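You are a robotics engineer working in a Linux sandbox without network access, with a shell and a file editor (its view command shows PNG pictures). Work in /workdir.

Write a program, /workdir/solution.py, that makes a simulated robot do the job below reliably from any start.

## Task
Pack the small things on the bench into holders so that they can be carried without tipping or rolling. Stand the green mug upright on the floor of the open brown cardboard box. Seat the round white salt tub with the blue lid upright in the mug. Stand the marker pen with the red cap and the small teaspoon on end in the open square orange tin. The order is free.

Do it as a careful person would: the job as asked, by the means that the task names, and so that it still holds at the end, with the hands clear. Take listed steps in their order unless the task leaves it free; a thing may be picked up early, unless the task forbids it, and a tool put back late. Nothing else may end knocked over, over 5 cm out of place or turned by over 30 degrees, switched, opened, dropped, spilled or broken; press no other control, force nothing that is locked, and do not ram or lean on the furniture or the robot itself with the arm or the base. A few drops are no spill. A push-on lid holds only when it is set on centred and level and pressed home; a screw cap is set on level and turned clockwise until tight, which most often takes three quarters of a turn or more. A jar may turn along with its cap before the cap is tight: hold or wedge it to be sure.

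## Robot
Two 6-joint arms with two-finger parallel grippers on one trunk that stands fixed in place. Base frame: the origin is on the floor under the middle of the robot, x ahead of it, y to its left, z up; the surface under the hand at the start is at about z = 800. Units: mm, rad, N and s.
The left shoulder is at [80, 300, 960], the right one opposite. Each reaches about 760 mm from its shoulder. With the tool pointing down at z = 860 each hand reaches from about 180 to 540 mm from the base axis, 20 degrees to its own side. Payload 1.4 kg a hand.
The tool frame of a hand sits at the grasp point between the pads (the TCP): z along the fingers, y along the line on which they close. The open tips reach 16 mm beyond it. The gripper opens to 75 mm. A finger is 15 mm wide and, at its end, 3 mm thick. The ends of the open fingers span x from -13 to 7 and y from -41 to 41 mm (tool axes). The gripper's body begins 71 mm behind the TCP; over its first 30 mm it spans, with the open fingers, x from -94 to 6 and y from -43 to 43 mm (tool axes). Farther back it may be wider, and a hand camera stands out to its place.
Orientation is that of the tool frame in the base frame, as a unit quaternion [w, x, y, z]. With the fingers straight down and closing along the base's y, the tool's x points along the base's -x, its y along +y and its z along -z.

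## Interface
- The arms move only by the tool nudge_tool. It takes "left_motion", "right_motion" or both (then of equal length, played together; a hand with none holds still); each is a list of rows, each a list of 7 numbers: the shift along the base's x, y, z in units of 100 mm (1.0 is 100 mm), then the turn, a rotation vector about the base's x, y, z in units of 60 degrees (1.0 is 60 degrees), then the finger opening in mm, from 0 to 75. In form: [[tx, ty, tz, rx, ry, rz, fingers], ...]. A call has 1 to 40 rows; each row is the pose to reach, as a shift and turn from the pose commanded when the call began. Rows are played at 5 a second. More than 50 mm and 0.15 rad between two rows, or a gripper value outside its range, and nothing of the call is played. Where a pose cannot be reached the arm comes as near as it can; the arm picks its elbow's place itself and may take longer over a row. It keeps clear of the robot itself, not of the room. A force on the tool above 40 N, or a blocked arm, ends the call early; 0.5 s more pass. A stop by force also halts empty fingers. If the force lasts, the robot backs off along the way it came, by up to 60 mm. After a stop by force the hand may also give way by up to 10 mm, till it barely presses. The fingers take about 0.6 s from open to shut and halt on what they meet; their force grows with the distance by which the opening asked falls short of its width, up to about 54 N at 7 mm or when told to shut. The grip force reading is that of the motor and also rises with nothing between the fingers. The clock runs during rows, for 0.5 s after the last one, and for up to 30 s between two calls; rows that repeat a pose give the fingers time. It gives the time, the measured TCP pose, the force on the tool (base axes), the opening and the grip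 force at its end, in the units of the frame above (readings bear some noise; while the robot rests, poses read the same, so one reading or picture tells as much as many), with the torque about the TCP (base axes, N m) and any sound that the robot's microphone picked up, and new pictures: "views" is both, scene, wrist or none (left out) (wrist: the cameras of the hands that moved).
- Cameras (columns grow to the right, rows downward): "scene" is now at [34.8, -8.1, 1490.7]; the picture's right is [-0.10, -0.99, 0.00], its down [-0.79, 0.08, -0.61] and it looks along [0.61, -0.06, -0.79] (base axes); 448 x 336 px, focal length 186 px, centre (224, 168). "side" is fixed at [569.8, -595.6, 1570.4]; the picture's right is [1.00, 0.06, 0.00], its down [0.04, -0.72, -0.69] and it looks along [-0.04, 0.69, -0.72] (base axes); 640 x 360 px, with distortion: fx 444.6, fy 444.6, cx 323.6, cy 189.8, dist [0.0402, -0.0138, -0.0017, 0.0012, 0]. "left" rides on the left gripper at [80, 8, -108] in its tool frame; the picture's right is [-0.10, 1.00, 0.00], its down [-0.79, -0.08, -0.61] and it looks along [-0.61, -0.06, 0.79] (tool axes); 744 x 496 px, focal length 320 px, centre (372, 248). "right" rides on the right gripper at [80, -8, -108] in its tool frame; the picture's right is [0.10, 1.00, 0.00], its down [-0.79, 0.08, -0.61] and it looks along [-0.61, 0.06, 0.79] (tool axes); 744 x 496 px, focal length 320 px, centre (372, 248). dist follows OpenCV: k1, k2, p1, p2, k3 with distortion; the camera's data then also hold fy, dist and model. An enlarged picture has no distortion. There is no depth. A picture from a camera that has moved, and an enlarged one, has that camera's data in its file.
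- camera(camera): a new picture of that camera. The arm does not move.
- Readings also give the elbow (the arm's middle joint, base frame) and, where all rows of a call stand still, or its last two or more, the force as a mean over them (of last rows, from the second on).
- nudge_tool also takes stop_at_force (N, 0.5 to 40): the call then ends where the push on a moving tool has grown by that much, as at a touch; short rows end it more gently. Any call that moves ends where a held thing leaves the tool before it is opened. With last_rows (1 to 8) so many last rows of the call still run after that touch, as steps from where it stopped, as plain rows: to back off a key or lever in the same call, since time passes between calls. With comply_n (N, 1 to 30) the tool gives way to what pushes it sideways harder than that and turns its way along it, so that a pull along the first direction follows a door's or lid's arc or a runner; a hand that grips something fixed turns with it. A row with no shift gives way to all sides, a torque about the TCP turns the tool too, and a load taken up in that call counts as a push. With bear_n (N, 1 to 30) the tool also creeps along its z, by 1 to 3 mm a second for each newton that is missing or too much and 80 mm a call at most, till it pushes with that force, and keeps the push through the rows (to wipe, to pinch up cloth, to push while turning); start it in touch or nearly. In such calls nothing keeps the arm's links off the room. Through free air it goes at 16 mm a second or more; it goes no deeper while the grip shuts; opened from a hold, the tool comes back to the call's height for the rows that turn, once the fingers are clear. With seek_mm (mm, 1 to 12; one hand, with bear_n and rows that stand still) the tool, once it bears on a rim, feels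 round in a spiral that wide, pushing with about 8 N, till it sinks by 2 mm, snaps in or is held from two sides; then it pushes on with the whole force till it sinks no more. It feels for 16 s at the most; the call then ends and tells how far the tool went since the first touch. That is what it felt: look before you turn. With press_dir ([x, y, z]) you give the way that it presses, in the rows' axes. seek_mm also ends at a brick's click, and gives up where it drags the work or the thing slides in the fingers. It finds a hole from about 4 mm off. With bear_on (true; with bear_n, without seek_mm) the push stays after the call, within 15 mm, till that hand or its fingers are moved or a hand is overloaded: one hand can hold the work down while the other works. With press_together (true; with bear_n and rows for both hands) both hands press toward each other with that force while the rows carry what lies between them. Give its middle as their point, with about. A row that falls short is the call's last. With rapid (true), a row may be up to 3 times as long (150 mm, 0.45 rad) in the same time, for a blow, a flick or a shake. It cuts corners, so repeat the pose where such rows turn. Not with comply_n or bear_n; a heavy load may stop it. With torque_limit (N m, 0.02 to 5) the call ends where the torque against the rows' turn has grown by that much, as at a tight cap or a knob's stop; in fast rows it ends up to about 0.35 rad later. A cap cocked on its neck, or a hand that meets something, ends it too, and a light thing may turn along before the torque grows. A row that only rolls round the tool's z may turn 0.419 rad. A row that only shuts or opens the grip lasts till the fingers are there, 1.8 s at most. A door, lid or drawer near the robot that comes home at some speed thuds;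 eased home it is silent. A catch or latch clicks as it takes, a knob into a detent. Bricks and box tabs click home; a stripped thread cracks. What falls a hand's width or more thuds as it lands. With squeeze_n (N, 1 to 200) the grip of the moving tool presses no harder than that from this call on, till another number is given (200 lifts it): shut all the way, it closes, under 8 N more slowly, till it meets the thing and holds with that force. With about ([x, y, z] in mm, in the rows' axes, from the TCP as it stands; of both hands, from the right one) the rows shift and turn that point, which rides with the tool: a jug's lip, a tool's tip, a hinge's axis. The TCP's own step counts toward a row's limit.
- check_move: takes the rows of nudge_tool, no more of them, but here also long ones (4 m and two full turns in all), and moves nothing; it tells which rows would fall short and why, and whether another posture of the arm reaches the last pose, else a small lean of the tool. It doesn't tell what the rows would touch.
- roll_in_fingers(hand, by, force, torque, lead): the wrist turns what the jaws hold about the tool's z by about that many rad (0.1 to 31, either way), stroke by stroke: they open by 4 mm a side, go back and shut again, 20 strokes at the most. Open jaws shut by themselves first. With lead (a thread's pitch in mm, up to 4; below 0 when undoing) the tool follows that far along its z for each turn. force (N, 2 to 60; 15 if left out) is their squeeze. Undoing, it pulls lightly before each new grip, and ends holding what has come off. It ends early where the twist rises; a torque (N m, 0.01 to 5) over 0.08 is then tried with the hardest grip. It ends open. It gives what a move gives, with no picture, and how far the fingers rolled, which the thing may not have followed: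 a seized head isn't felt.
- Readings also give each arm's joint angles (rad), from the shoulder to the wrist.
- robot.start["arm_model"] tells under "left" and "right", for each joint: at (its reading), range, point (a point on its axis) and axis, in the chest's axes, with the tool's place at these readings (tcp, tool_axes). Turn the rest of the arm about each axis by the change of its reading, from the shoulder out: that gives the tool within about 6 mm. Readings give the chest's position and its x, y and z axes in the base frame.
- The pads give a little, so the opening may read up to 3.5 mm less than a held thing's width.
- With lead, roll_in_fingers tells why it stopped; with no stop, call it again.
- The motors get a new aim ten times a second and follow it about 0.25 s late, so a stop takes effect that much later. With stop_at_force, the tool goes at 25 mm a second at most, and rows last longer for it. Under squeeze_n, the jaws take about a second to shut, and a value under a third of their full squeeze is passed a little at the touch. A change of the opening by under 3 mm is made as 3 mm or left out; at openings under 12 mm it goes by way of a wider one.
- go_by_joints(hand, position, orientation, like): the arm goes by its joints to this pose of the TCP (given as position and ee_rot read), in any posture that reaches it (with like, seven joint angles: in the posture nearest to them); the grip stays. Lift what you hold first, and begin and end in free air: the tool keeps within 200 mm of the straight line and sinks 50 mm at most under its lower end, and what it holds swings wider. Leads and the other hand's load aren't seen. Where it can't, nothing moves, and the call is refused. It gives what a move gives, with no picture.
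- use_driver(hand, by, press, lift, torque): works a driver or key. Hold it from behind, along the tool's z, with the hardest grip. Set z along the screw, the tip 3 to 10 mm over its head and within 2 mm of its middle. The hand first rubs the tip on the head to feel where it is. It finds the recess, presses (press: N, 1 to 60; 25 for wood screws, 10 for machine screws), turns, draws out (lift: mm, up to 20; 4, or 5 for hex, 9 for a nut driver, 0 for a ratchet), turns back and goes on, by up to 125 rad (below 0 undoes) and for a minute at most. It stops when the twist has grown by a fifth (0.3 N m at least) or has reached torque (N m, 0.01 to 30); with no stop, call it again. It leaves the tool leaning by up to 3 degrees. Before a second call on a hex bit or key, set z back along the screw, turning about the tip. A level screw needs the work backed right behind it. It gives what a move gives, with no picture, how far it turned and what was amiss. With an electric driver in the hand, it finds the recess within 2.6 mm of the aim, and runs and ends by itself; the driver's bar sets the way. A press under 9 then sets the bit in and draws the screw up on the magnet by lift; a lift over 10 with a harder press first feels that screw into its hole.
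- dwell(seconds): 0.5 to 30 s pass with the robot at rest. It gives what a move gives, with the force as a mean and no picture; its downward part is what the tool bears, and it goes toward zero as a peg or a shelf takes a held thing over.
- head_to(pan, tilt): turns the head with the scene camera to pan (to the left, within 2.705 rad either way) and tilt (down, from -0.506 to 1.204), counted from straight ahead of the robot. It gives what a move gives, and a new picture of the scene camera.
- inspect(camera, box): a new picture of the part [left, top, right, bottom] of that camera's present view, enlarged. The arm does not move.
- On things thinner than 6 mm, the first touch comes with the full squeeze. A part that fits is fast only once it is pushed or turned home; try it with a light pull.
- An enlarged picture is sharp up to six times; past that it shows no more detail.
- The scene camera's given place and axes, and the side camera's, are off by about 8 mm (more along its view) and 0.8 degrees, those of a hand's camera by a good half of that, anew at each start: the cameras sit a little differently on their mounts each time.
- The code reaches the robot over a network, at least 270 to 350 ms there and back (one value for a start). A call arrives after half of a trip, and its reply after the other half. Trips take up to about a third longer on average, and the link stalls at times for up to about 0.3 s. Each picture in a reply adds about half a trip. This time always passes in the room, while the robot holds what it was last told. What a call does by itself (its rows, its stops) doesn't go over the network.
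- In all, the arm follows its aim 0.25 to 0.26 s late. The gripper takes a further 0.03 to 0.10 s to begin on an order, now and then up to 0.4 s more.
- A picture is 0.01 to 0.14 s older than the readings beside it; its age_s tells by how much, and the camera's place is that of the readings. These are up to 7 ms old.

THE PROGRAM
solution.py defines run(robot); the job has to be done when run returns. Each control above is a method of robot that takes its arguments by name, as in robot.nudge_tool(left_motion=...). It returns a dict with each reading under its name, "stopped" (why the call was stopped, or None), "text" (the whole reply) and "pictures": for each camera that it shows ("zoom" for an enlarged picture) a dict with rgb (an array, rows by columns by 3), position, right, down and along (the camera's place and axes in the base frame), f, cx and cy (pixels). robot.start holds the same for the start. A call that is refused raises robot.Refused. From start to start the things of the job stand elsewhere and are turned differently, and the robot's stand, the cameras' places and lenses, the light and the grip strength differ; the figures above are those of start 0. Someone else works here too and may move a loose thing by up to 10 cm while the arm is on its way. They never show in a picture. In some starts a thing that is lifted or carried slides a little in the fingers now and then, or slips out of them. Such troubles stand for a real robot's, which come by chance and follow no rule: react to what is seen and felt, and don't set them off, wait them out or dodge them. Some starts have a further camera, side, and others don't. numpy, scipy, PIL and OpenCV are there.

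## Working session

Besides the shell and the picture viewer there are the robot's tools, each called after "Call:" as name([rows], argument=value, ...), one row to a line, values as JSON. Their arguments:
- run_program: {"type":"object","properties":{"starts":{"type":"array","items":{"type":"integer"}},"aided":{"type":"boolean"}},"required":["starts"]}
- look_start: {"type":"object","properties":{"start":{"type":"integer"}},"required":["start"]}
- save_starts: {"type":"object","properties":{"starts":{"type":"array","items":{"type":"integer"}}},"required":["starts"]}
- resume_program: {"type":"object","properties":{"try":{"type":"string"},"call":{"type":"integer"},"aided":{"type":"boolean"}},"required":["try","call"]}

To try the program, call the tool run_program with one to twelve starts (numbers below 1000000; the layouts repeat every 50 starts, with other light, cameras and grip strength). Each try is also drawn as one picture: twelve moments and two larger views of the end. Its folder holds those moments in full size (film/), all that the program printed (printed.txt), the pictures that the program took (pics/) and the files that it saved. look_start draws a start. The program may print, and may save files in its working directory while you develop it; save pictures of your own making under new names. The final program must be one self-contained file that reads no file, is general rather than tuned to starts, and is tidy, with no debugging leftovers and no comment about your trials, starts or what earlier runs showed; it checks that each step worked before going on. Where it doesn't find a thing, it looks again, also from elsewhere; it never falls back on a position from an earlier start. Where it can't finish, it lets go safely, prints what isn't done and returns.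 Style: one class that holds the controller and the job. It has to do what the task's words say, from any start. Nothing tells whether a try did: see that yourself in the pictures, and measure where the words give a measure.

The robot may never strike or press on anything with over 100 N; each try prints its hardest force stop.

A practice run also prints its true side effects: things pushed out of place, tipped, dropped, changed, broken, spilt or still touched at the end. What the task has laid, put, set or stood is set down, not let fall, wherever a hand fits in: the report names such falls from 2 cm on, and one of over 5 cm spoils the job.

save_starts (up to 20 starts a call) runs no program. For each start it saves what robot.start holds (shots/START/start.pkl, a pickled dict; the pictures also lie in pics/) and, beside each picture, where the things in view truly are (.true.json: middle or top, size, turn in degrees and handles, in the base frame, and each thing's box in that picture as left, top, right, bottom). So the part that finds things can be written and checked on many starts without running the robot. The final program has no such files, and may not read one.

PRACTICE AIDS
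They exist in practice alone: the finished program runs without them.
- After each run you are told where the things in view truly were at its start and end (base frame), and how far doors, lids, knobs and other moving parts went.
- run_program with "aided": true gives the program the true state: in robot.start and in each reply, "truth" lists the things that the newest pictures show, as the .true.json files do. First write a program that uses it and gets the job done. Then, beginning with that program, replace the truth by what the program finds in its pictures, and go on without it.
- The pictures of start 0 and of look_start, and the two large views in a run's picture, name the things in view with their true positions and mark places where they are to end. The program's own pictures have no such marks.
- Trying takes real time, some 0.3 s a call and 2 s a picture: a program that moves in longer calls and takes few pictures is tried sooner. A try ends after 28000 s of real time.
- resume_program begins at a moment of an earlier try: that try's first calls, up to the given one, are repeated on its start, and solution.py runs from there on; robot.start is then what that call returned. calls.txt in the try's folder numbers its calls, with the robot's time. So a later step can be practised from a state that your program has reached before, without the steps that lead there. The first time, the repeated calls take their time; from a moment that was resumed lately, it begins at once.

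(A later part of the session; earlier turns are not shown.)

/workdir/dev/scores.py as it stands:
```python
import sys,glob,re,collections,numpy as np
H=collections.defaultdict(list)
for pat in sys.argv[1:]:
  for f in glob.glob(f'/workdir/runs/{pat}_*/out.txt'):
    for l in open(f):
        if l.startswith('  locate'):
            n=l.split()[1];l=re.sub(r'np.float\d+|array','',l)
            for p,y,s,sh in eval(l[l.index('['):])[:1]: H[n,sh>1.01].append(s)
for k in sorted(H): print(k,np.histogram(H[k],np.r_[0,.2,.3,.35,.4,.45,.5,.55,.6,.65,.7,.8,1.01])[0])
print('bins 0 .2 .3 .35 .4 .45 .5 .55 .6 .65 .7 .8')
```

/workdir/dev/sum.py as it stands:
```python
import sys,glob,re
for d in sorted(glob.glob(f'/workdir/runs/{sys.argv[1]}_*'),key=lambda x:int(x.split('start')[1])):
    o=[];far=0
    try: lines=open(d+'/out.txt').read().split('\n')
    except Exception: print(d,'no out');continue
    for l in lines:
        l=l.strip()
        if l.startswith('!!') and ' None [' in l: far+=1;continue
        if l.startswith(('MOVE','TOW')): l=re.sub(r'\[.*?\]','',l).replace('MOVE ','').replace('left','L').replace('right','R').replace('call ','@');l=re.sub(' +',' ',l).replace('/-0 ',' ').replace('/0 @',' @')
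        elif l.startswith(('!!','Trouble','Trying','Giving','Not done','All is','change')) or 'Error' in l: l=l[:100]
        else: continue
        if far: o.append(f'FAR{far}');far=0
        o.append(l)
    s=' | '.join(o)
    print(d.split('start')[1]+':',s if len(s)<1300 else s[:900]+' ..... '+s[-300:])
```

Call:
run_program(starts=[20,8,9,10,11,12,13,14,15,16])

```text
start 20: the program did not end by itself; ended at 377 s after 276 calls; force stops 0; side effects: mug was dropped, not set down; mug was let fall 6 cm into its place; picture: runs/023_start20/film.png
truly, at the start (base frame, mm): mug middle [752.0, -69.0, 847.0], turned 90.0 degrees; bag box top [738.0, 298.0, 804.0], turned 154.0 degrees; salt tub middle [517.0, 250.0, 861.0], turned -80.0 degrees; marker pen middle [415.0, 104.0, 809.0], turned 9.0 degrees; black tea tin middle [661.0, -219.0, 856.0], turned -4.0 degrees; teaspoon middle [514.0, -281.0, 807.0], turned -158.0 degrees; box for folded bags middle [738.0, 298.0, 845.0], turned 154.0 degrees; rubber stamp middle [680.0, -590.0, 839.0], turned -90.0 degrees; left packing bench drawer middle [673.0, 88.0, 672.0], slid to 0.0 (shut 0.0, open 620.0); flour scoop middle [810.0, -445.0, 821.0], turned 0.0 degrees; lid middle [830.0, -280.0, 809.0], turned -90.0 degrees
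truly, at the end (base frame, mm): mug middle [562.0, -71.0, 847.0], turned 57.0 degrees; bag box top [738.0, 298.0, 804.0], turned 154.0 degrees; salt tub middle [517.0, 250.0, 861.0], turned -80.0 degrees; marker pen middle [446.0, -187.0, 809.0], turned -45.0 degrees; black tea tin middle [661.0, -219.0, 856.0], turned -4.0 degrees; teaspoon middle [514.0, -281.0, 807.0], turned -158.0 degrees; lid middle [830.0, -280.0, 809.0], turned -90.0 degrees; flour scoop middle [810.0, -445.0, 821.0], turned 0.0 degrees; left packing bench drawer middle [673.0, 88.0, 672.0], slid to 0.0 (shut 0.0, open 620.0); rubber stamp middle [680.0, -590.0, 839.0], turned -90.0 degrees
truly, parts that move: left packing bench drawer slides from 0 (shut) to 620 (open) mm: 0 at the start, 0 to 0 on the way, 0 at the end

start 8: the program ran to its end; ended at 630 s after 477 calls; force stops 0; side effects: none; picture: runs/023_start8/film.png
truly, at the start (base frame, mm): mug middle [619.0, 87.0, 847.0], turned 28.0 degrees; bag box top [638.0, 260.0, 804.0], turned 0.0 degrees; salt tub middle [369.0, 247.0, 861.0], turned -39.0 degrees; marker pen middle [351.0, 7.0, 809.0], turned 5.0 degrees; black tea tin middle [501.0, -74.0, 856.0], turned 34.0 degrees; teaspoon middle [348.0, -197.0, 807.0], turned -115.0 degrees; box for folded bags middle [638.0, 260.0, 845.0], turned 0.0 degrees; left packing bench drawer middle [623.0, 188.0, 672.0], slid to 0.0 (shut 0.0, open 620.0); rubber stamp middle [630.0, -490.0, 839.0], turned -90.0 degrees; flour scoop middle [760.0, -345.0, 821.0], turned 0.0 degrees; right packing bench drawer middle [623.0, -528.0, 672.0], slid to 0.0 (shut 0.0, open 620.0); ink pad middle [640.0, -620.0, 808.0], turned -90.0 degrees; lid middle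 [780.0, -180.0, 809.0], turned -90.0 degrees
truly, at the end (base frame, mm): mug middle [625.0, 276.0, 851.0], turned 59.0 degrees; bag box top [638.0, 260.0, 804.0], turned 0.0 degrees; salt tub middle [618.0, 260.0, 872.0], turned -53.0 degrees; marker pen middle [513.0, -80.0, 869.0], turned -6.0 degrees; black tea tin middle [501.0, -74.0, 856.0], turned 34.0 degrees; teaspoon middle [515.0, -57.0, 873.0], turned -41.0 degrees; rubber stamp middle [630.0, -490.0, 839.0], turned -90.0 degrees; box for folded bags middle [638.0, 260.0, 845.0], turned 0.0 degrees
truly, parts that move: left packing bench drawer slides from 0 (shut) to 620 (open) mm: 0 at the start, 0 to 0 on the way, 0 at the end; right packing bench drawer slides from 0 (shut) to 620 (open) mm: 0 at the start, 0 to 0 on the way, 0 at the end; price checker switch turns from -7 (shut) to 7 (open) degrees: -7 at the start, -7 to -7 on the way, -7 at the end

start 9: the program ran to its end; ended at 441 s after 339 calls; force stops 0; side effects: none; picture: runs/023_start9/film.png
truly, at the start (base frame, mm): mug middle [483.0, 4.0, 847.0], turned 72.0 degrees; bag box top [538.0, 223.0, 804.0], turned 60.0 degrees; salt tub middle [328.0, 185.0, 861.0], turned -29.0 degrees; marker pen middle [331.0, 44.0, 809.0], turned -60.0 degrees; black tea tin middle [476.0, -180.0, 856.0], turned -104.0 degrees; teaspoon middle [321.0, -181.0, 807.0], turned -84.0 degrees; box for folded bags middle [538.0, 223.0, 845.0], turned 60.0 degrees; rubber stamp middle [580.0, -540.0, 839.0], turned -90.0 degrees; left packing bench drawer middle [573.0, 138.0, 672.0], slid to 0.0 (shut 0.0, open 620.0); flour scoop middle [710.0, -395.0, 821.0], turned 0.0 degrees; lid middle [730.0, -230.0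, 809.0], turned -90.0 degrees; right packing bench drawer middle [573.0, -578.0, 672.0], slid to 0.0 (shut 0.0, open 620.0); ink pad middle [590.0, -670.0, 808.0], turned -90.0 degrees
truly, at the end (base frame, mm): mug middle [536.0, 241.0, 851.0], turned 104.0 degrees; bag box top [538.0, 223.0, 804.0], turned 60.0 degrees; salt tub middle [544.0, 223.0, 872.0], turned -12.0 degrees; marker pen middle [482.0, -194.0, 870.0], turned -59.0 degrees; black tea tin middle [476.0, -180.0, 856.0], turned -104.0 degrees; teaspoon middle [474.0, -177.0, 866.0], turned 9.0 degrees; box for folded bags middle [538.0, 223.0, 845.0], turned 60.0 degrees; rubber stamp middle [580.0, -540.0, 839.0], turned -90.0 degrees
truly, parts that move: left packing bench drawer slides from 0 (shut) to 620 (open) mm: 0 at the start, 0 to 0 on the way, 0 at the end; right packing bench drawer slides from 0 (shut) to 620 (open) mm: 0 at the start, 0 to 0 on the way, 0 at the end; price checker switch turns from -7 (shut) to 7 (open) degrees: -7 at the start, -7 to -7 on the way, -7 at the end

start 10: the program ran to its end; ended at 416 s after 319 calls; force stops 0; side effects: none; picture: runs/023_start10/film.png
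truly, at the start (base frame, mm): mug middle [622.0, 155.0, 847.0], turned 114.0 degrees; salt tub middle [394.0, 313.0, 861.0], turned -107.0 degrees; marker pen middle [385.0, -39.0, 809.0], turned -147.0 degrees; black tea tin middle [486.0, 90.0, 856.0], turned 60.0 degrees; teaspoon middle [474.0, -289.0, 807.0], turned -23.0 degrees; rubber stamp middle [630.0, -490.0, 839.0], turned -90.0 degrees; flour scoop middle [760.0, -345.0, 821.0], turned 0.0 degrees; box for folded bags middle [664.0, 390.0, 845.0], turned 10.0 degrees; right packing bench drawer middle [623.0, -528.0, 672.0], slid to 0.0 (shut 0.0, open 620.0); left packing bench drawer middle [623.0, 188.0, 672.0], slid to 0.0 (shut 0.0, open 620.0); ink pad middle [640.0, -620.0, 808.0], turned -90.0 degrees; lid middle [780.0, -180.0, 809.0], turned -90.0 degrees
truly, at the end (base frame, mm): mug middle [633.0, 364.0, 851.0], turned 144.0 degrees; salt tub middle [651.0, 354.0, 872.0], turned -102.0 degrees; marker pen middle [500.0, 92.0, 870.0], turned 16.0 degrees; black tea tin middle [486.0, 90.0, 856.0], turned 59.0 degrees; teaspoon middle [493.0, 107.0, 873.0], turned -31.0 degrees; rubber stamp middle [630.0, -490.0, 839.0], turned -90.0 degrees; box for folded bags middle [664.0, 390.0, 845.0], turned 10.0 degrees
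truly, parts that move: right packing bench drawer slides from 0 (shut) to 620 (open) mm: 0 at the start, 0 to 0 on the way, 0 at the end; left packing bench drawer slides from 0 (shut) to 620 (open) mm: 0 at the start, 0 to 0 on the way, 0 at the end; price checker switch turns from -7 (shut) to 7 (open) degrees: -7 at the start, -7 to -7 on the way, -7 at the end

start 11: the program ran to its end; ended at 809 s after 624 calls; force stops 0; side effects: none; picture: runs/023_start11/film.png
truly, at the start (base frame, mm): mug middle [664.0, 150.0, 847.0], turned 139.0 degrees; bag box top [649.0, 361.0, 804.0], turned -75.0 degrees; salt tub middle [461.0, 367.0, 861.0], turned 137.0 degrees; marker pen middle [415.0, 64.0, 809.0], turned -104.0 degrees; black tea tin middle [541.0, -109.0, 856.0], turned -65.0 degrees; teaspoon middle [539.0, -250.0, 807.0], turned 70.0 degrees; rubber stamp middle [630.0, -490.0, 839.0], turned -90.0 degrees; box for folded bags middle [649.0, 361.0, 845.0], turned -75.0 degrees; flour scoop middle [760.0, -345.0, 821.0], turned 0.0 degrees; right packing bench drawer middle [623.0, -528.0, 672.0], slid to 0.0 (shut 0.0, open 620.0); left packing bench drawer middle [623.0, 188.0, 672.0], slid to 0.0 (shut 0.0, open 620.0); ink pad middle [640.0, -620.0, 808.0], turned -90.0 degrees; lid middle [780.0, -180.0, 809.0], turned -90.0 degrees
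truly, at the end (base frame, mm): mug middle [641.0, 364.0, 851.0], turned 156.0 degrees; bag box top [649.0, 361.0, 804.0], turned -74.0 degrees; salt tub middle [662.0, 355.0, 872.0], turned 138.0 degrees; marker pen middle [565.0, -125.0, 871.0], turned -156.0 degrees; black tea tin middle [544.0, -110.0, 856.0], turned -66.0 degrees; teaspoon middle [558.0, -111.0, 873.0], turned 158.0 degrees; box for folded bags middle [649.0, 361.0, 845.0], turned -74.0 degrees; rubber stamp middle [630.0, -490.0, 839.0], turned -90.0 degrees
truly, parts that move: right packing bench drawer slides from 0 (shut) to 620 (open) mm: 0 at the start, 0 to 0 on the way, 0 at the end; left packing bench drawer slides from 0 (shut) to 620 (open) mm: 0 at the start, 0 to 0 on the way, 0 at the end; price checker switch turns from -7 (shut) to 7 (open) degrees: -7 at the start, -7 to -7 on the way, -7 at the end

start 12: the program ran to its end; ended at 496 s after 391 calls; force stops 0; side effects: none; picture: runs/023_start12/film.png
truly, at the start (base frame, mm): mug middle [603.0, 105.0, 847.0], turned 63.0 degrees; bag box top [547.0, 287.0, 804.0], turned -1.0 degrees; salt tub middle [353.0, 156.0, 861.0], turned -31.0 degrees; marker pen middle [368.0, -55.0, 809.0], turned -65.0 degrees; black tea tin middle [532.0, -234.0, 856.0], turned -69.0 degrees; teaspoon middle [394.0, -176.0, 807.0], turned -1.0 degrees; box for folded bags middle [547.0, 287.0, 845.0], turned -1.0 degrees; rubber stamp middle [630.0, -540.0, 839.0], turned -90.0 degrees; left packing bench drawer middle [623.0, 138.0, 672.0], slid to 0.0 (shut 0.0, open 620.0); flour scoop middle [760.0, -395.0, 821.0], turned 0.0 degrees; lid middle [780.0, -230.0, 809.0], turned -90.0 degrees; right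 packing bench drawer middle [623.0, -578.0, 672.0], slid to 0.0 (shut 0.0, open 620.0); ink pad middle [640.0, -670.0, 808.0], turned -90.0 degrees
truly, at the end (base frame, mm): mug middle [531.0, 301.0, 851.0], turned 54.0 degrees; bag box top [547.0, 287.0, 804.0], turned -2.0 degrees; salt tub middle [524.0, 287.0, 872.0], turned 12.0 degrees; marker pen middle [537.0, -233.0, 872.0], turned -21.0 degrees; black tea tin middle [532.0, -234.0, 856.0], turned -69.0 degrees; teaspoon middle [404.0, -387.0, 807.0], turned -15.0 degrees; box for folded bags middle [547.0, 287.0, 845.0], turned -2.0 degrees; rubber stamp middle [630.0, -540.0, 839.0], turned -90.0 degrees
truly, parts that move: left packing bench drawer slides from 0 (shut) to 620 (open) mm: 0 at the start, 0 to 0 on the way, 0 at the end; right packing bench drawer slides from 0 (shut) to 620 (open) mm: 0 at the start, 0 to 0 on the way, 0 at the end

start 13: the program ran to its end; ended at 524 s after 393 calls; force stops 0; side effects: none; picture: runs/023_start13/film.png
truly, at the start (base frame, mm): mug middle [701.0, -76.0, 847.0], turned 43.0 degrees; bag box top [686.0, 193.0, 804.0], turned -114.0 degrees; salt tub middle [443.0, 123.0, 861.0], turned -81.0 degrees; marker pen middle [369.0, -101.0, 809.0], turned -133.0 degrees; black tea tin middle [508.0, -115.0, 856.0], turned -92.0 degrees; teaspoon middle [450.0, -340.0, 807.0], turned 43.0 degrees; box for folded bags middle [686.0, 193.0, 845.0], turned -114.0 degrees; lid middle [730.0, -280.0, 809.0], turned -90.0 degrees; flour scoop middle [710.0, -445.0, 821.0], turned 0.0 degrees; left packing bench drawer middle [573.0, 88.0, 672.0], slid to 0.0 (shut 0.0, open 620.0); rubber stamp middle [580.0, -590.0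, 839.0], turned -90.0 degrees
truly, at the end (base frame, mm): mug middle [687.0, 200.0, 851.0], turned 16.0 degrees; bag box top [686.0, 193.0, 804.0], turned -114.0 degrees; salt tub middle [671.0, 194.0, 872.0], turned -62.0 degrees; marker pen middle [519.0, -104.0, 869.0], turned -134.0 degrees; black tea tin middle [508.0, -115.0, 856.0], turned -92.0 degrees; teaspoon middle [501.0, -227.0, 807.0], turned 174.0 degrees; lid middle [730.0, -280.0, 809.0], turned -90.0 degrees; flour scoop middle [710.0, -445.0, 821.0], turned 0.0 degrees; left packing bench drawer middle [573.0, 88.0, 672.0], slid to 0.0 (shut 0.0, open 620.0); plastic bag middle [961.0, -201.0, 812.0], its own corners [[893.0, -378.0, 820.0], [1052.0, -367.0, 824.0], [1007.0, 11.0, 811.0], [887.0, 8.0, 817.0]], 68% lying open
truly, parts that move: left packing bench drawer slides from 0 (shut) to 620 (open) mm: 0 at the start, 0 to 0 on the way, 0 at the end; price checker switch turns from -7 (shut) to 7 (open) degrees: -7 at the start, -7 to -7 on the way, -7 at the end; right packing bench drawer slides from 0 (shut) to 620 (open) mm: 0 at the start, 0 to 0 on the way, 0 at the end

start 14: the program ran to its end; ended at 419 s after 327 calls; force stops 0; side effects: none; picture: runs/023_start14/film.png
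truly, at the start (base frame, mm): mug middle [642.0, -151.0, 847.0], turned -92.0 degrees; bag box top [537.0, 203.0, 804.0], turned -106.0 degrees; salt tub middle [268.0, 46.0, 861.0], turned -62.0 degrees; marker pen middle [289.0, -77.0, 809.0], turned -143.0 degrees; black tea tin middle [344.0, -211.0, 856.0], turned 95.0 degrees; teaspoon middle [385.0, -350.0, 807.0], turned -104.0 degrees; box for folded bags middle [537.0, 203.0, 845.0], turned -106.0 degrees; lid middle [680.0, -330.0, 809.0], turned -90.0 degrees; flour scoop middle [660.0, -495.0, 821.0], turned 0.0 degrees; left packing bench drawer middle [523.0, 38.0, 672.0], slid to 0.0 (shut 0.0, open 620.0); rubber stamp middle [530.0, -640.0, 839.0], turned -90.0 degrees
truly, at the end (base frame, mm): mug middle [544.0, 171.0, 851.0], turned -32.0 degrees; salt tub middle [533.0, 182.0, 872.0], turned -85.0 degrees; marker pen middle [354.0, -222.0, 870.0], turned -36.0 degrees; black tea tin middle [344.0, -211.0, 856.0], turned 95.0 degrees; teaspoon middle [364.0, -203.0, 873.0], turned -61.0 degrees; box for folded bags middle [537.0, 203.0, 845.0], turned -106.0 degrees; rubber stamp middle [530.0, -640.0, 839.0], turned -90.0 degrees
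truly, parts that move: left packing bench drawer slides from 0 (shut) to 620 (open) mm: 0 at the start, 0 to 0 on the way, 0 at the end; spray bottle trigger turns from 0 (shut) to 20 (open) degrees: -0 at the start, -0 to -0 on the way, -0 at the end; price checker switch turns from -7 (shut) to 7 (open) degrees: -7 at the start, -7 to -7 on the way, -7 at the end; right packing bench drawer slides from 0 (shut) to 620 (open) mm: 0 at the start, 0 to 0 on the way, 0 at the end

start 15: the program ran to its end; ended at 619 s after 497 calls; force stops 0; side effects: none; picture: runs/023_start15/film.png
truly, at the start (base frame, mm): mug middle [532.0, -4.0, 847.0], turned 74.0 degrees; bag box top [707.0, 233.0, 804.0], turned 176.0 degrees; salt tub middle [426.0, 205.0, 861.0], turned 47.0 degrees; marker pen middle [372.0, 44.0, 809.0], turned 11.0 degrees; black tea tin middle [545.0, -161.0, 856.0], turned 35.0 degrees; teaspoon middle [337.0, -234.0, 807.0], turned 53.0 degrees; box for folded bags middle [707.0, 233.0, 845.0], turned 176.0 degrees; lid middle [730.0, -280.0, 809.0], turned -90.0 degrees; left packing bench drawer middle [573.0, 88.0, 672.0], slid to 0.0 (shut 0.0, open 620.0); rubber stamp middle [580.0, -590.0, 839.0], turned -90.0 degrees
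truly, at the end (base frame, mm): mug middle [689.0, 248.0, 851.0], turned 77.0 degrees; bag box top [707.0, 233.0, 804.0], turned 176.0 degrees; salt tub middle [690.0, 230.0, 872.0], turned 42.0 degrees; marker pen middle [556.0, -166.0, 870.0], turned -3.0 degrees; black tea tin middle [543.0, -161.0, 856.0], turned 38.0 degrees; teaspoon middle [556.0, -145.0, 873.0], turned -33.0 degrees; rubber stamp middle [580.0, -590.0, 839.0], turned -90.0 degrees
truly, parts that move: left packing bench drawer slides from 0 (shut) to 620 (open) mm: 0 at the start, 0 to 0 on the way, 0 at the end; price checker switch turns from -7 (shut) to 7 (open) degrees: -7 at the start, -7 to -7 on the way, -7 at the end; spray bottle trigger turns from 0 (shut) to 20 (open) degrees: -0 at the start, -0 to -0 on the way, -0 at the end

start 16: the program ran to its end; ended at 531 s after 413 calls; force stops 0; side effects: none; picture: runs/023_start16/film.png
truly, at the start (base frame, mm): mug middle [661.0, -15.0, 847.0], turned -33.0 degrees; bag box top [670.0, 213.0, 804.0], turned -168.0 degrees; salt tub middle [359.0, 205.0, 861.0], turned -92.0 degrees; marker pen middle [483.0, 30.0, 809.0], turned -34.0 degrees; black tea tin middle [432.0, -102.0, 856.0], turned 106.0 degrees; teaspoon middle [450.0, -319.0, 807.0], turned -139.0 degrees; box for folded bags middle [670.0, 213.0, 845.0], turned -168.0 degrees; rubber stamp middle [580.0, -540.0, 839.0], turned -90.0 degrees; left packing bench drawer middle [573.0, 138.0, 672.0], slid to 0.0 (shut 0.0, open 620.0); flour scoop middle [710.0, -395.0, 821.0], turned 0.0 degrees; lid middle [730.0, -230.0, 809.0], turned -90.0 degrees; ink pad middle [590.0, -670.0, 808.0], turned -90.0 degrees
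truly, at the end (base frame, mm): mug middle [664.0, 233.0, 851.0], turned -18.0 degrees; bag box top [670.0, 213.0, 804.0], turned -168.0 degrees; salt tub middle [652.0, 239.0, 872.0], turned -67.0 degrees; marker pen middle [438.0, -90.0, 868.0], turned -116.0 degrees; black tea tin middle [432.0, -102.0, 856.0], turned 106.0 degrees; teaspoon middle [426.0, -86.0, 873.0], turned 25.0 degrees; rubber stamp middle [580.0, -540.0, 839.0], turned -90.0 degrees
truly, parts that move: left packing bench drawer slides from 0 (shut) to 620 (open) mm: 0 at the start, 0 to 0 on the way, 0 at the end; price checker switch turns from -7 (shut) to 7 (open) degrees: -7 at the start, -7 to -7 on the way, -7 at the end; right packing bench drawer slides from 0 (shut) to 620 (open) mm: 0 at the start, 0 to 0 on the way, 0 at the end
```

```bash
cd /workdir/dev && python3 sum.py 023; python3 scores.py 023
```

```text
8: FAR1 | mug L 0.1 -17/40 @58 | tub L 6.9 14/62 @118 | pen L 5.7 -175/-28 @171 | Trouble: the pen is not where it was. | pen L 5.2 7/14 @207 | spoon R 11.0 -115/-21 @266 | Trouble: no hand can get at the spoon. | spoon R 9.6 -85/-7 @370 | Trouble: the spoon is not where it was. | spoon R 9.2 -84/-7 @388 | Trouble: the spoon is not where it was. | spoon R 9.3 -85/-7 @406 | Trouble: the spoon is not where it was. | spoon R 9.4 -83/-7 @424 | Trouble: the spoon is not where it was. | spoon R 9.3 -83/-7 @442 | Trouble: the spoon is not where it was. | spoon R 9.2 -84/-7 @460 | Trouble: the spoon is not where it was. | Not done: the spoon is not in the tin.
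9: mug L 0.0 -43/28 @57 | Trouble: the mug is not where it was. | mug L 0.0 -41/28 @89 | tub L 7.1 -22/54 @144 | pen L 2.0 -60/0 @195 | spoon R 10.4 -83/-7 @258 | All is packed.
10: mug L 0.9 -21/50 @58 | tub L 6.4 3/62 @121 | pen L 2.4 -147/-14 @175 | spoon R 10.8 -23/7 @237 | All is packed.
11: mug L 0.8 -16/50 @58 | tub L 5.7 3/70 @114 | pen L 2.2 -104/-7 @167 | Trouble: the pen is not where it was. | pen L 2.8 76/-14 @206 | spoon R 11.9 -109/-14 @290 | spoon R 9.3 -84/-7 @366 | Trouble: the spoon is not where it was. | FAR1 | spoon R 9.5 -84/0 @403 | Trouble: the spoon is not where it was. | spoon R 9.6 -84/0 @440 | Trouble: the spoon is not where it was. | spoon R 9.5 -84/0 @477 | Trouble: the spoon is not where it was. | spoon R 10.5 -84/0 @514 | Trouble: the spoon is not where it was. | spoon R 9.7 -84/-7 @551 | Trouble: the spoon is not where it was. | FAR1 | spoon R 9.5 -84/0 @588 | Trouble: the spoon is not where it was. | Not done: the spoon is not in the tin.
12: mug L 0.1 -32/40 @58 | Trouble: the mug is not where it was. | mug L 0.1 -10/28 @91 | tub L 6.8 -45/62 @145 | pen R 2.0 115/-14 @202 | spoon R 11.6 relay -1/7 @264 | Trouble: no hand can get at the spoon. | Trouble: no hand can get at the spoon. | Trouble: no hand can get at the spoon. | Trouble: no hand can get at the spoon. | Trouble: no hand can get at the spoon. | Trouble: no hand can get at the spoon. | Trouble: no hand can get at the spoon. | Not done: the spoon is not in the tin.
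13: mug R 11.1 relay 29/58 @57 | mug L 1.0 7/50 @114 | Trouble: the mug is not where it was. | mug L 1.0 -9/50 @147 | tub L 5.7 -28/70 @198 | pen R 3.5 47/0 @252 | spoon R 7.0 -138/-28 @326 | !! 347 stopped in row 11 (right hand): the held thing left the tool; the commanded pose is now the m | Trouble: the right arm was stopped (stopped in row 11 (right hand): the held thing left the tool; th | spoon R 13.3 relay -9/14 @370 | Trouble: the spoon does not show in the hand. | !! 393 stopped in row 6 (right hand): the held thing left the tool; the commanded pose is now the me | Giving up: the right arm was stopped (stopped in row 6 (right hand): the held thing left the tool; t | Not done: the spoon is not in the tin.
14: mug R 6.4 14/66 @59 | tub R 5.7 64/70 @121 | pen L 2.3 -143/-7 @177 | FAR9 | spoon R 11.7 -105/-21 @248 | FAR1 | All is packed.
15: mug L 0.8 -30/50 @58 | tub L 5.9 -6/70 @118 | pen L 2.1 11/-7 @180 | !! 210 stopped in row 4 (left hand): the held thing left the tool; the commanded pose is now the mea | Trouble: the left arm was stopped (stopped in row 4 (left hand): the held thing left the tool; the c | pen L 2.3 10/0 @234 | spoon R 8.2 54/0 @298 | !! 317 stopped in row 1 (right hand): the held thing left the tool; the commanded pose is now the me | Trouble: the right arm was stopped (stopped in row 1 (right hand): the held thing left the tool; the | spoon R 8.2 54/0 @341 | Trouble: no hand can get at the spoon. | Trouble: no hand can get at the spoon. | Trouble: no hand can get at the spoon. | Trouble: no hand can get at the spoon. | Trouble: no hand can get at the spoon. | Trouble: no hand can get at the spoon. | Not done: the spoon is not in the tin.
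16: mug L 2.8 -39/58 @57 | tub L 6.7 -33/62 @120 | pen L 10.2 -35/28 @177 | spoon R 16.0 relay 41/0 @238 | Trouble: the spoon is not where it was. | spoon R 14.3 relay 39/14 @272 | spoon R 9.1 121/-7 @330 | spoon L 7.1 94/-14 @409 | Trouble: the spoon is not where it was. | Giving up: the left arm has no clear way. | Not done: the spoon is not in the tin.
20: TOW R -4/72 @68 | mug R 12.3 relay 53/50 @110 | mug L 6.4 -38/58 @161 | !! 188 stopped in row 8 (left hand): the held thing left the tool; the commanded pose is now the mea | Trouble: the left arm was stopped (stopped in row 8 (left hand): the held thing left the tool; the c | pen L 8.9 relay 10/42 @211 | MOVE
('box', False) [ 0  0  2  2  0  2  2  1  0  0  2 13]
('box', True) [ 0  0  0  0  0  0  4  1  1  8  3 70]
('mug', False) [ 0  0  0  0  0  0  0  0  0  0  0 20]
('mug', True) [ 6  0  0  0  0  0  0  0  0  0  0 87]
('pen', False) [ 8  1  0  0  0  6  6  2  1  0  2 14]
('pen', True) [35  0 17  5  0  9  1  1  1  0  1 41]
('spoon', False) [11  0  1  0  0  0  0  0  0  0  0 14]
('spoon', True) [ 5  0  0  2  8 25  9  1  0  0  7 48]
('tin', False) [0 0 0 0 0 0 0 0 0 0 1 9]
('tin', True) [ 0  0  0  0  0  0  0  0  4 18 52 13]
('tub', False) [ 0  0  0  0  0  0  0  0  0  0  0 20]
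('tub', True) [ 0  0  0  0  0  0  0  0  0  0 23 64]
bins 0 .2 .3 .35 .4 .45 .5 .55 .6 .65 .7 .8
```

```bash
cd /workdir/dev && ls && wc -l src/*.py && ls ../runs | tail -15
```

```text
ba0.py
ba1.py
base0.py
build.sh
cache
cache.py
collect.py
data.py
dims.py
ed.py
far.py
findtest.py
kin.py
lag.py
lay.py
lg.py
mont.py
only_mug.py
plantest.py
reg0.py
replay.py
scores.py
show.sh
src
sum.py
wrap.py
  227 src/10_geometry.py
  142 src/20_views.py
  135 src/30_shapes.py
  163 src/40_finding.py
  101 src/50_choices.py
  308 src/60_base.py
   93 src/65_look.py
   91 src/70_plan.py
  207 src/80_job.py
 1467 total
021_start31
022_start20
022_start31
022_start5
022_start81
023_start10
023_start11
023_start12
023_start13
023_start14
023_start15
023_start16
023_start20
023_start8
023_start9
```

```bash
cd /workdir/dev && cat src/65_look.py src/80_job.py
```

```text
    # ---- finding things

    def inside(self, name, pose):
        """Whether a thing at this pose stands in its holder as the job asks."""
        if name not in JOBS or JOBS[name].holder not in self.poses:
            return False
        holder = self.poses[JOBS[name].holder]
        x, y, _ = abs(place_of(inverse(holder) @ pose))
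        if name == "mug":
            return pose[2, 2] > 0.98 and x < 50 and y < 60
        if name == "tub":
            return min(pose[2, 2], holder[2, 2]) > 0.98 and np.hypot(x, y) < 14
        return abs(pose[2, 0]) > 0.7 and max(x, y) < 45

    def fit_resting(self, name, pose, views):
        """Fit a thing that rests on the bench or in its holder."""
        others = self.others(name)
        if name in SLENDER and self.inside(name, pose):
            return fit(views, name, pose, others, spread=(12, 12, 2, 0.2, 0.2, 0.5), reach=14)
        if name in ("mug", "tub") and pose[2, 2] > 0.98:
            floor = BENCH
            if self.inside(name, pose):
                floor = self.poses[JOBS[name].holder][2, 3] + JOBS[name].seats[0, 2, 3]
            pose = frame([*pose[:2, 3], floor]) @ turn(UP, bearing(axis_of(pose, 0)))
        match = fit(views, name, pose, others, reach=max(9, 0.2 * THINGS[name].blob))
        if name == "mug" and pose[2, 2] > 0.98 and match.score > 0.5:
            turned = match.pose @ turn(UP, np.arange(0, 360, 12) * DEG)
            evidence = [evidence_of([trace(view, name, one, others, 5) for view in match.views])
                        for one in turned]
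            match = fit(views, name, turned[np.argmax(evidence)], others)
        return match

    def guesses(self, name, views):
        """Batches of poses to try for a thing: where it was, in its holder, then anywhere."""
        if name in self.poses:
            yield [self.poses[name]]
        yield search(views[0], name, rests_of(name)[0])
        if name in ("tub", "pen") and JOBS[name].holder in self.poses:
            seats, others = self.seats(name)[0][::5], self.others(name)
            evidence = [evidence_of([trace(view, name, seat, others, 7) for view in views])
                        for seat in seats]
            yield seats[np.argsort(evidence)[-6:]]
        for view in views:
            yield [pose for rest in rests_of(name) for pose in search(view, name, rest)]

    def locate(self, names, views, thorough=True):
        """Update the poses of these things from the pictures; returns the names not found."""
        missing, sure = [], 0.55 if len(views) == 1 else 0.48
        for name in names:
            for batch in islice(self.guesses(name, views), None if thorough else 1):
                matches = [self.fit_resting(name, pose, views) for pose in batch]
                print('  locate', name, [(place_of(m.pose), round(bearing(axis_of(m.pose, 0)) / DEG), round(m.score, 2), round(m.shown, 2)) for m in sorted(matches, key=lambda m: -m.score)[:2]])  #DBG
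                matches = [match for match in matches
                           if match.score > (0.35 if self.inside(name, match.pose) else sure)]
                if matches:
                    self.poses[name] = max(matches, key=lambda match: match.evidence).pose
                    break
            else:
                missing.append(name)
        return missing

    def survey(self):
        """Park both hands and find all things afresh with the head camera and both hand cameras.

        Little shows of a slender thing in the tin.  One that was stood in it counts as still there
        if the tin has kept its place and the thing is nowhere on the bench.
        """
        for hand in SIDE:
            self.park(hand)
        missing = list(THINGS)
        if all(name in self.poses for name in missing):
            area = np.concatenate([corners_of(*thing) for thing in self.poses.items()])
            missing = self.locate(missing, [self.close_view(one, area) for one in self.cameras], False)
        if missing:
            views = [self.close_view(camera, WORK_AREA) for camera in self.cameras]
            missing, self.overview = self.locate(missing, views), views[0]
            self.dump(views, 'survey')  #DBG
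        for name in missing:
            if name not in SLENDER or not self.done(name):
                self.poses.pop(name, None)

    def look_around(self, name):
        """Search for a thing with the hand cameras from above the bench."""
        for hand, side in SIDE.items():
            for x, y, yaw, lean in ((400, 330, 0, 15), (380, 80, -45, 15), (580, 300, 0, 42),
                                    (550, 70, -25, 42)):
                self.travel(hand, tool_pose([x, side * y, BENCH + 205], side * yaw * DEG, lean * DEG))
                if not self.locate([name], [self.place(self.snap(hand))]):
                    self.park(hand)
                    return
            self.park(hand)
        raise RuntimeError(f"the {name} is nowhere to be seen")

    # ---- handling

    def grip(self, hand, name, grasp, opening):
        """Close in on a thing by sight and shut the fingers on it."""
        state, pose = self.hands[hand], self.poses[name]
        state.opening = opening
        self.travel(hand, backed_off(pose @ grasp, LOOK_BACK))
        for distances in ([45, 32], [22, 14], [7, 0], [0]):
            view = self.place(self.snap(hand))
            if distances[0] > 20:
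                self.anchor(view)
            match = fit([view], name, pose, self.others(name), (10, 10, 3, 0, 0, 0.1), reach=12)
            print('  take look', step_to(match.pose, pose) * [1, 1, 1, 57, 57, 57], round(match.score, 2), round(match.filled, 2), round(match.shown, 2))  #DBG
            self.dump([view], 'take', {name: match.pose})  #DBG
            if match.score < 0.25 or match.filled < 0.65:
                raise RuntimeError(f"the {name} is not where it was")
            pose = match.pose
            for distance in distances:
                self.settle(hand, backed_off(pose @ grasp, distance), 1.5 + distance / 20)
        self.set_fingers(hand, 0, squeeze_n=JOBS[name].squeeze)
        print('  grip', self.state[hand + '_width'], self.state[hand + '_grasp_force'], self.state[hand + '_contact_force'], self.shortfall(hand, pose @ grasp)[:3])  #DBG
        if not self.pinching(hand):
            raise RuntimeError(f"the fingers missed the {name}")
        state.held, state.grip = name, inverse(pose) @ self.tool(hand)
        del self.poses[name]

    def pinching(self, hand):
        return self.hands[hand].opening == 0 and self.state[hand + "_width"] > 1.5

    def held_pose(self, hand):
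        return self.tool(hand) @ inverse(self.hands[hand].grip)

    def lift(self, hand):
        """Take up the held thing's weight and raise it clear."""
        state = self.hands[hand]
        lifted = shifted(self.tool(hand), rise_from(state.held, self.held_pose(hand), self.poses) * UP)
        if not state.load:
            state.load = JOBS[state.held].weight
            self.nudge(hand, along(self.brace(hand, self.reading(hand)), [0.3, 0.6, 1]))
        self.slide(hand, lifted)
        self.settle(hand, lifted, 5)
        self.check_grip(hand, [self.place(self.snap(hand))])

    def check_grip(self, hand, views):
        """See how the held thing sits in the fingers now."""
        state, tool = self.hands[hand], self.tool(hand)
        pose = tool @ inverse(state.grip)
        match = fit(views, state.held, pose, self.poses, (6, 3, 6, 0.06, 0.15, 0.06), tool, 12)
        print('  in hand', step_to(inverse(tool) @ match.pose @ state.grip, frame()) * [1, 1, 1, 57, 57, 57], round(match.score, 2), round(match.filled, 2), [round(t.share, 2) for t in match.traces], self.state[hand + '_width'])  #DBG
        self.dump(match.views, 'held', {**self.poses, state.held: match.pose})  #DBG
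        if match.filled < 0.5 or not self.pinching(hand):
            raise RuntimeError(f"the {state.held} does not show in the hand")
        state.grip = inverse(match.pose) @ tool

    def lower(self, hand, goal):
        """Go down to a pose in short steps till the held thing stands; returns the height left."""
        stalled = 0
        for _ in range(40):
            step, before = self.shortfall(hand, goal), self.tool(hand)
            if step[2] > 8 or stalled > (8 if step[2] > -4 else 30):
                break
            drop = np.clip(-step[2] / 2, 5, 11)
            step = np.clip(0.7 * step, -MOST, MOST)
            step[2] = -drop
            self.nudge(hand, [step / 2, step])
            sunk = (before - self.tool(hand))[2, 3]
            stalled = stalled + drop if sunk < 0.25 * drop else 0
            print('    lower', self.shortfall(hand, goal) * [1, 1, 1, 57, 57, 57], round(drop, 1), round(sunk, 1), self.state[hand + '_contact_force'])  #DBG
        return -self.shortfall(hand, goal)[2]

    def release(self, hand):
        """Hand the weight over, open the fingers and draw back."""
        state = self.hands[hand]
        self.nudge(hand, along(self.brace(hand, self.reading(hand)), [-0.25, -0.5, -0.7]))
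        print('  unloaded', place_of(self.tool(hand)))  #DBG
        self.poses[state.held] = self.held_pose(hand)
        self.set_fingers(hand, min(self.state[hand + "_width"] + 20, WIDE_OPEN))
        print('  opened', place_of(self.tool(hand)))  #DBG
        state.held, state.load = None, 0.0
        self.slide(hand, backed_off(self.tool(hand), LOOK_BACK))

    def put(self, hand, spots=None):
        """Set the held thing down in its holder, or on one of the given spots."""
        state = self.hands[hand]
        name, holder = state.held, JOBS[state.held].holder
        goals, costs = spots or self.seats(name)
        costs = costs + self.handling_costs(hand, name, goals, state.grip[None])[:, 0]
        print('  put cost', costs.min())  #DBG
        if costs.min() == np.inf:
            raise RuntimeError(f"the {name} cannot be set down as it is held")
        goal = goals[costs.argmin()]
        rise = rise_from(name, goal, self.poses) * UP
        self.travel(hand, shifted(goal, rise + 8 * UP) @ state.grip)
        for _ in range(3):
            self.settle(hand, shifted(goal, rise) @ state.grip)
            area = np.concatenate(corners_of(name, shifted(goal, along(rise, [0.3, 1]))))
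            views = [self.close_view(camera, area) for camera in ("scene", OTHER[hand])]
            if not spots:
                match = fit(views, holder, self.poses[holder], self.others(holder), reach=12)
                print('  holder', step_to(match.pose, self.poses[holder]) * [1, 1, 1, 57, 57, 57], round(match.score, 2), [round(t.share, 2) for t in match.traces], [a.centre - b.centre for a, b in zip(match.views, views)])  #DBG
                if match.score < 0.4:
                    self.find_again(hand, holder)
                goal = shifted(goal, place_of(match.pose - self.poses[holder]))
                self.poses[holder], views = match.pose, match.views
                for view in views:
                    view.doubt = 0.5
            self.check_grip(hand, views + [self.place(self.snap(hand))])
            if norm(self.shortfall(hand, shifted(goal, rise) @ state.grip)[:3]) < 6:
                break
        left = self.lower(hand, goal @ state.grip)
        if left > 15:
            raise RuntimeError(f"the {name} is caught on its way down")
        self.release(hand)

    def find_again(self, hand, holder):
        """Find a holder that is not where it was, along with what stands in or around it."""
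        near = self.poses[holder][:3, 3] + grid([-190, 190], [-190, 190], [0, 100])
        views = [self.close_view(camera, near) for camera in ("scene", OTHER[hand])]
        self.locate([name for name in self.poses if name != "spoon"], views)
        self.dump(views, 'survey')  #DBG
        raise RuntimeError(f"the {holder} is not where it was")

    def tow_mug(self):
        """Draw a mug that is too far off to lift across the bench toward the robot."""
        hand, grasp, pull = self.plan_tow()
        print('TOW', hand, place_of(grasp), _angles(self.poses['mug'] @ grasp), pull, 'call', len(self.robot.log))  #DBG
        opening, relief = (50, 12) if norm(apply(grasp, FINGER)[0, :2]) > 50 else (24, 28)
        self.grip(hand, "mug", grasp, opening)
        goal = shifted(self.tool(hand), pull)
        self.slide(hand, shifted(self.tool(hand), relief * UP + 4 * unit(pull)), 6)
        self.slide(hand, shifted(self.tool(hand), pull), 6)
        self.dump([self.place(self.snap(hand))], 'tow')  #DBG
        self.lower(hand, goal)
        self.release(hand)

    def transfer(self, name):
        """Bring a thing into its holder, or a step nearer to that."""
        for needed in (name, JOBS[name].holder):
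            if needed not in self.poses:
                self.look_around(needed)
        move = self.plan(name)
        if name == "mug" and move.cost > 25:
            return self.tow_mug()
        if move.cost == np.inf:
            raise RuntimeError(f"no hand can get at the {name}")
        hand = move.hand
        print('MOVE', name, move.hand, round(move.cost, 1), 'relay' if move.spots else '', place_of(move.grasp), _angles(self.poses[name] @ move.grasp), 'call', len(self.robot.log))  #DBG
        self.grip(hand, name, move.grasp, JOBS[name].opening)
        for last in (False, False, True):
            self.lift(hand)
            try:
                return self.put(hand, move.spots)
            except RuntimeError as trouble:
                if last or not self.pinching(hand):
                    raise
                print(f"Trying again: {trouble}.")

    def let_go(self, hand):
        """After trouble: set down what the hand still holds, and bring the hand up."""
        state = self.hands[hand]
        self.call("dwell", seconds=1.5)
        if state.held and self.pinching(hand):
            try:
                self.put(hand, self.free_spots(state.held))
            except RuntimeError:
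                if state.held:
                    self.lower(hand, shifted(self.tool(hand), (BENCH + 25 - self.tool(hand)[2, 3]) * UP))
                    self.release(hand)
        state.held, state.load = None, 0.0
        if self.tool(hand)[2, 3] < BENCH + 150:
            self.slide(hand, backed_off(self.tool(hand), LOOK_BACK))

    # ---- the whole job

    def done(self, name):
        return name in self.poses and self.inside(name, self.poses[name])

    def pack(self):
        self.calibrate()
        tries = dict.fromkeys(JOBS, 0)
        while True:
            self.survey()
            pending = [name for name in JOBS if not self.done(name) and tries[name] < MOST_TRIES
                       and (name != "tub" or self.done("mug"))]
            if not pending:
                return
            name = min(pending, key=lambda name: tries[name] // 3)
            tries[name] += 1
            try:
                self.transfer(name)
            except (RuntimeError, self.robot.Refused) as trouble:
                print(f"Trouble: {trouble}.")
                for hand in SIDE:
                    self.let_go(hand)

    def run(self):
        try:
            self.pack()
        except (RuntimeError, self.robot.Refused) as trouble:
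            print(f"Giving up: {trouble}.")
        undone = [f"the {name} is not in the {job.holder}" for name, job in JOBS.items()
                  if not self.done(name)]
        print("Not done: " + "; ".join(undone) + "." if undone else "All is packed.")


def run(robot):
    Packer(robot).run()
```

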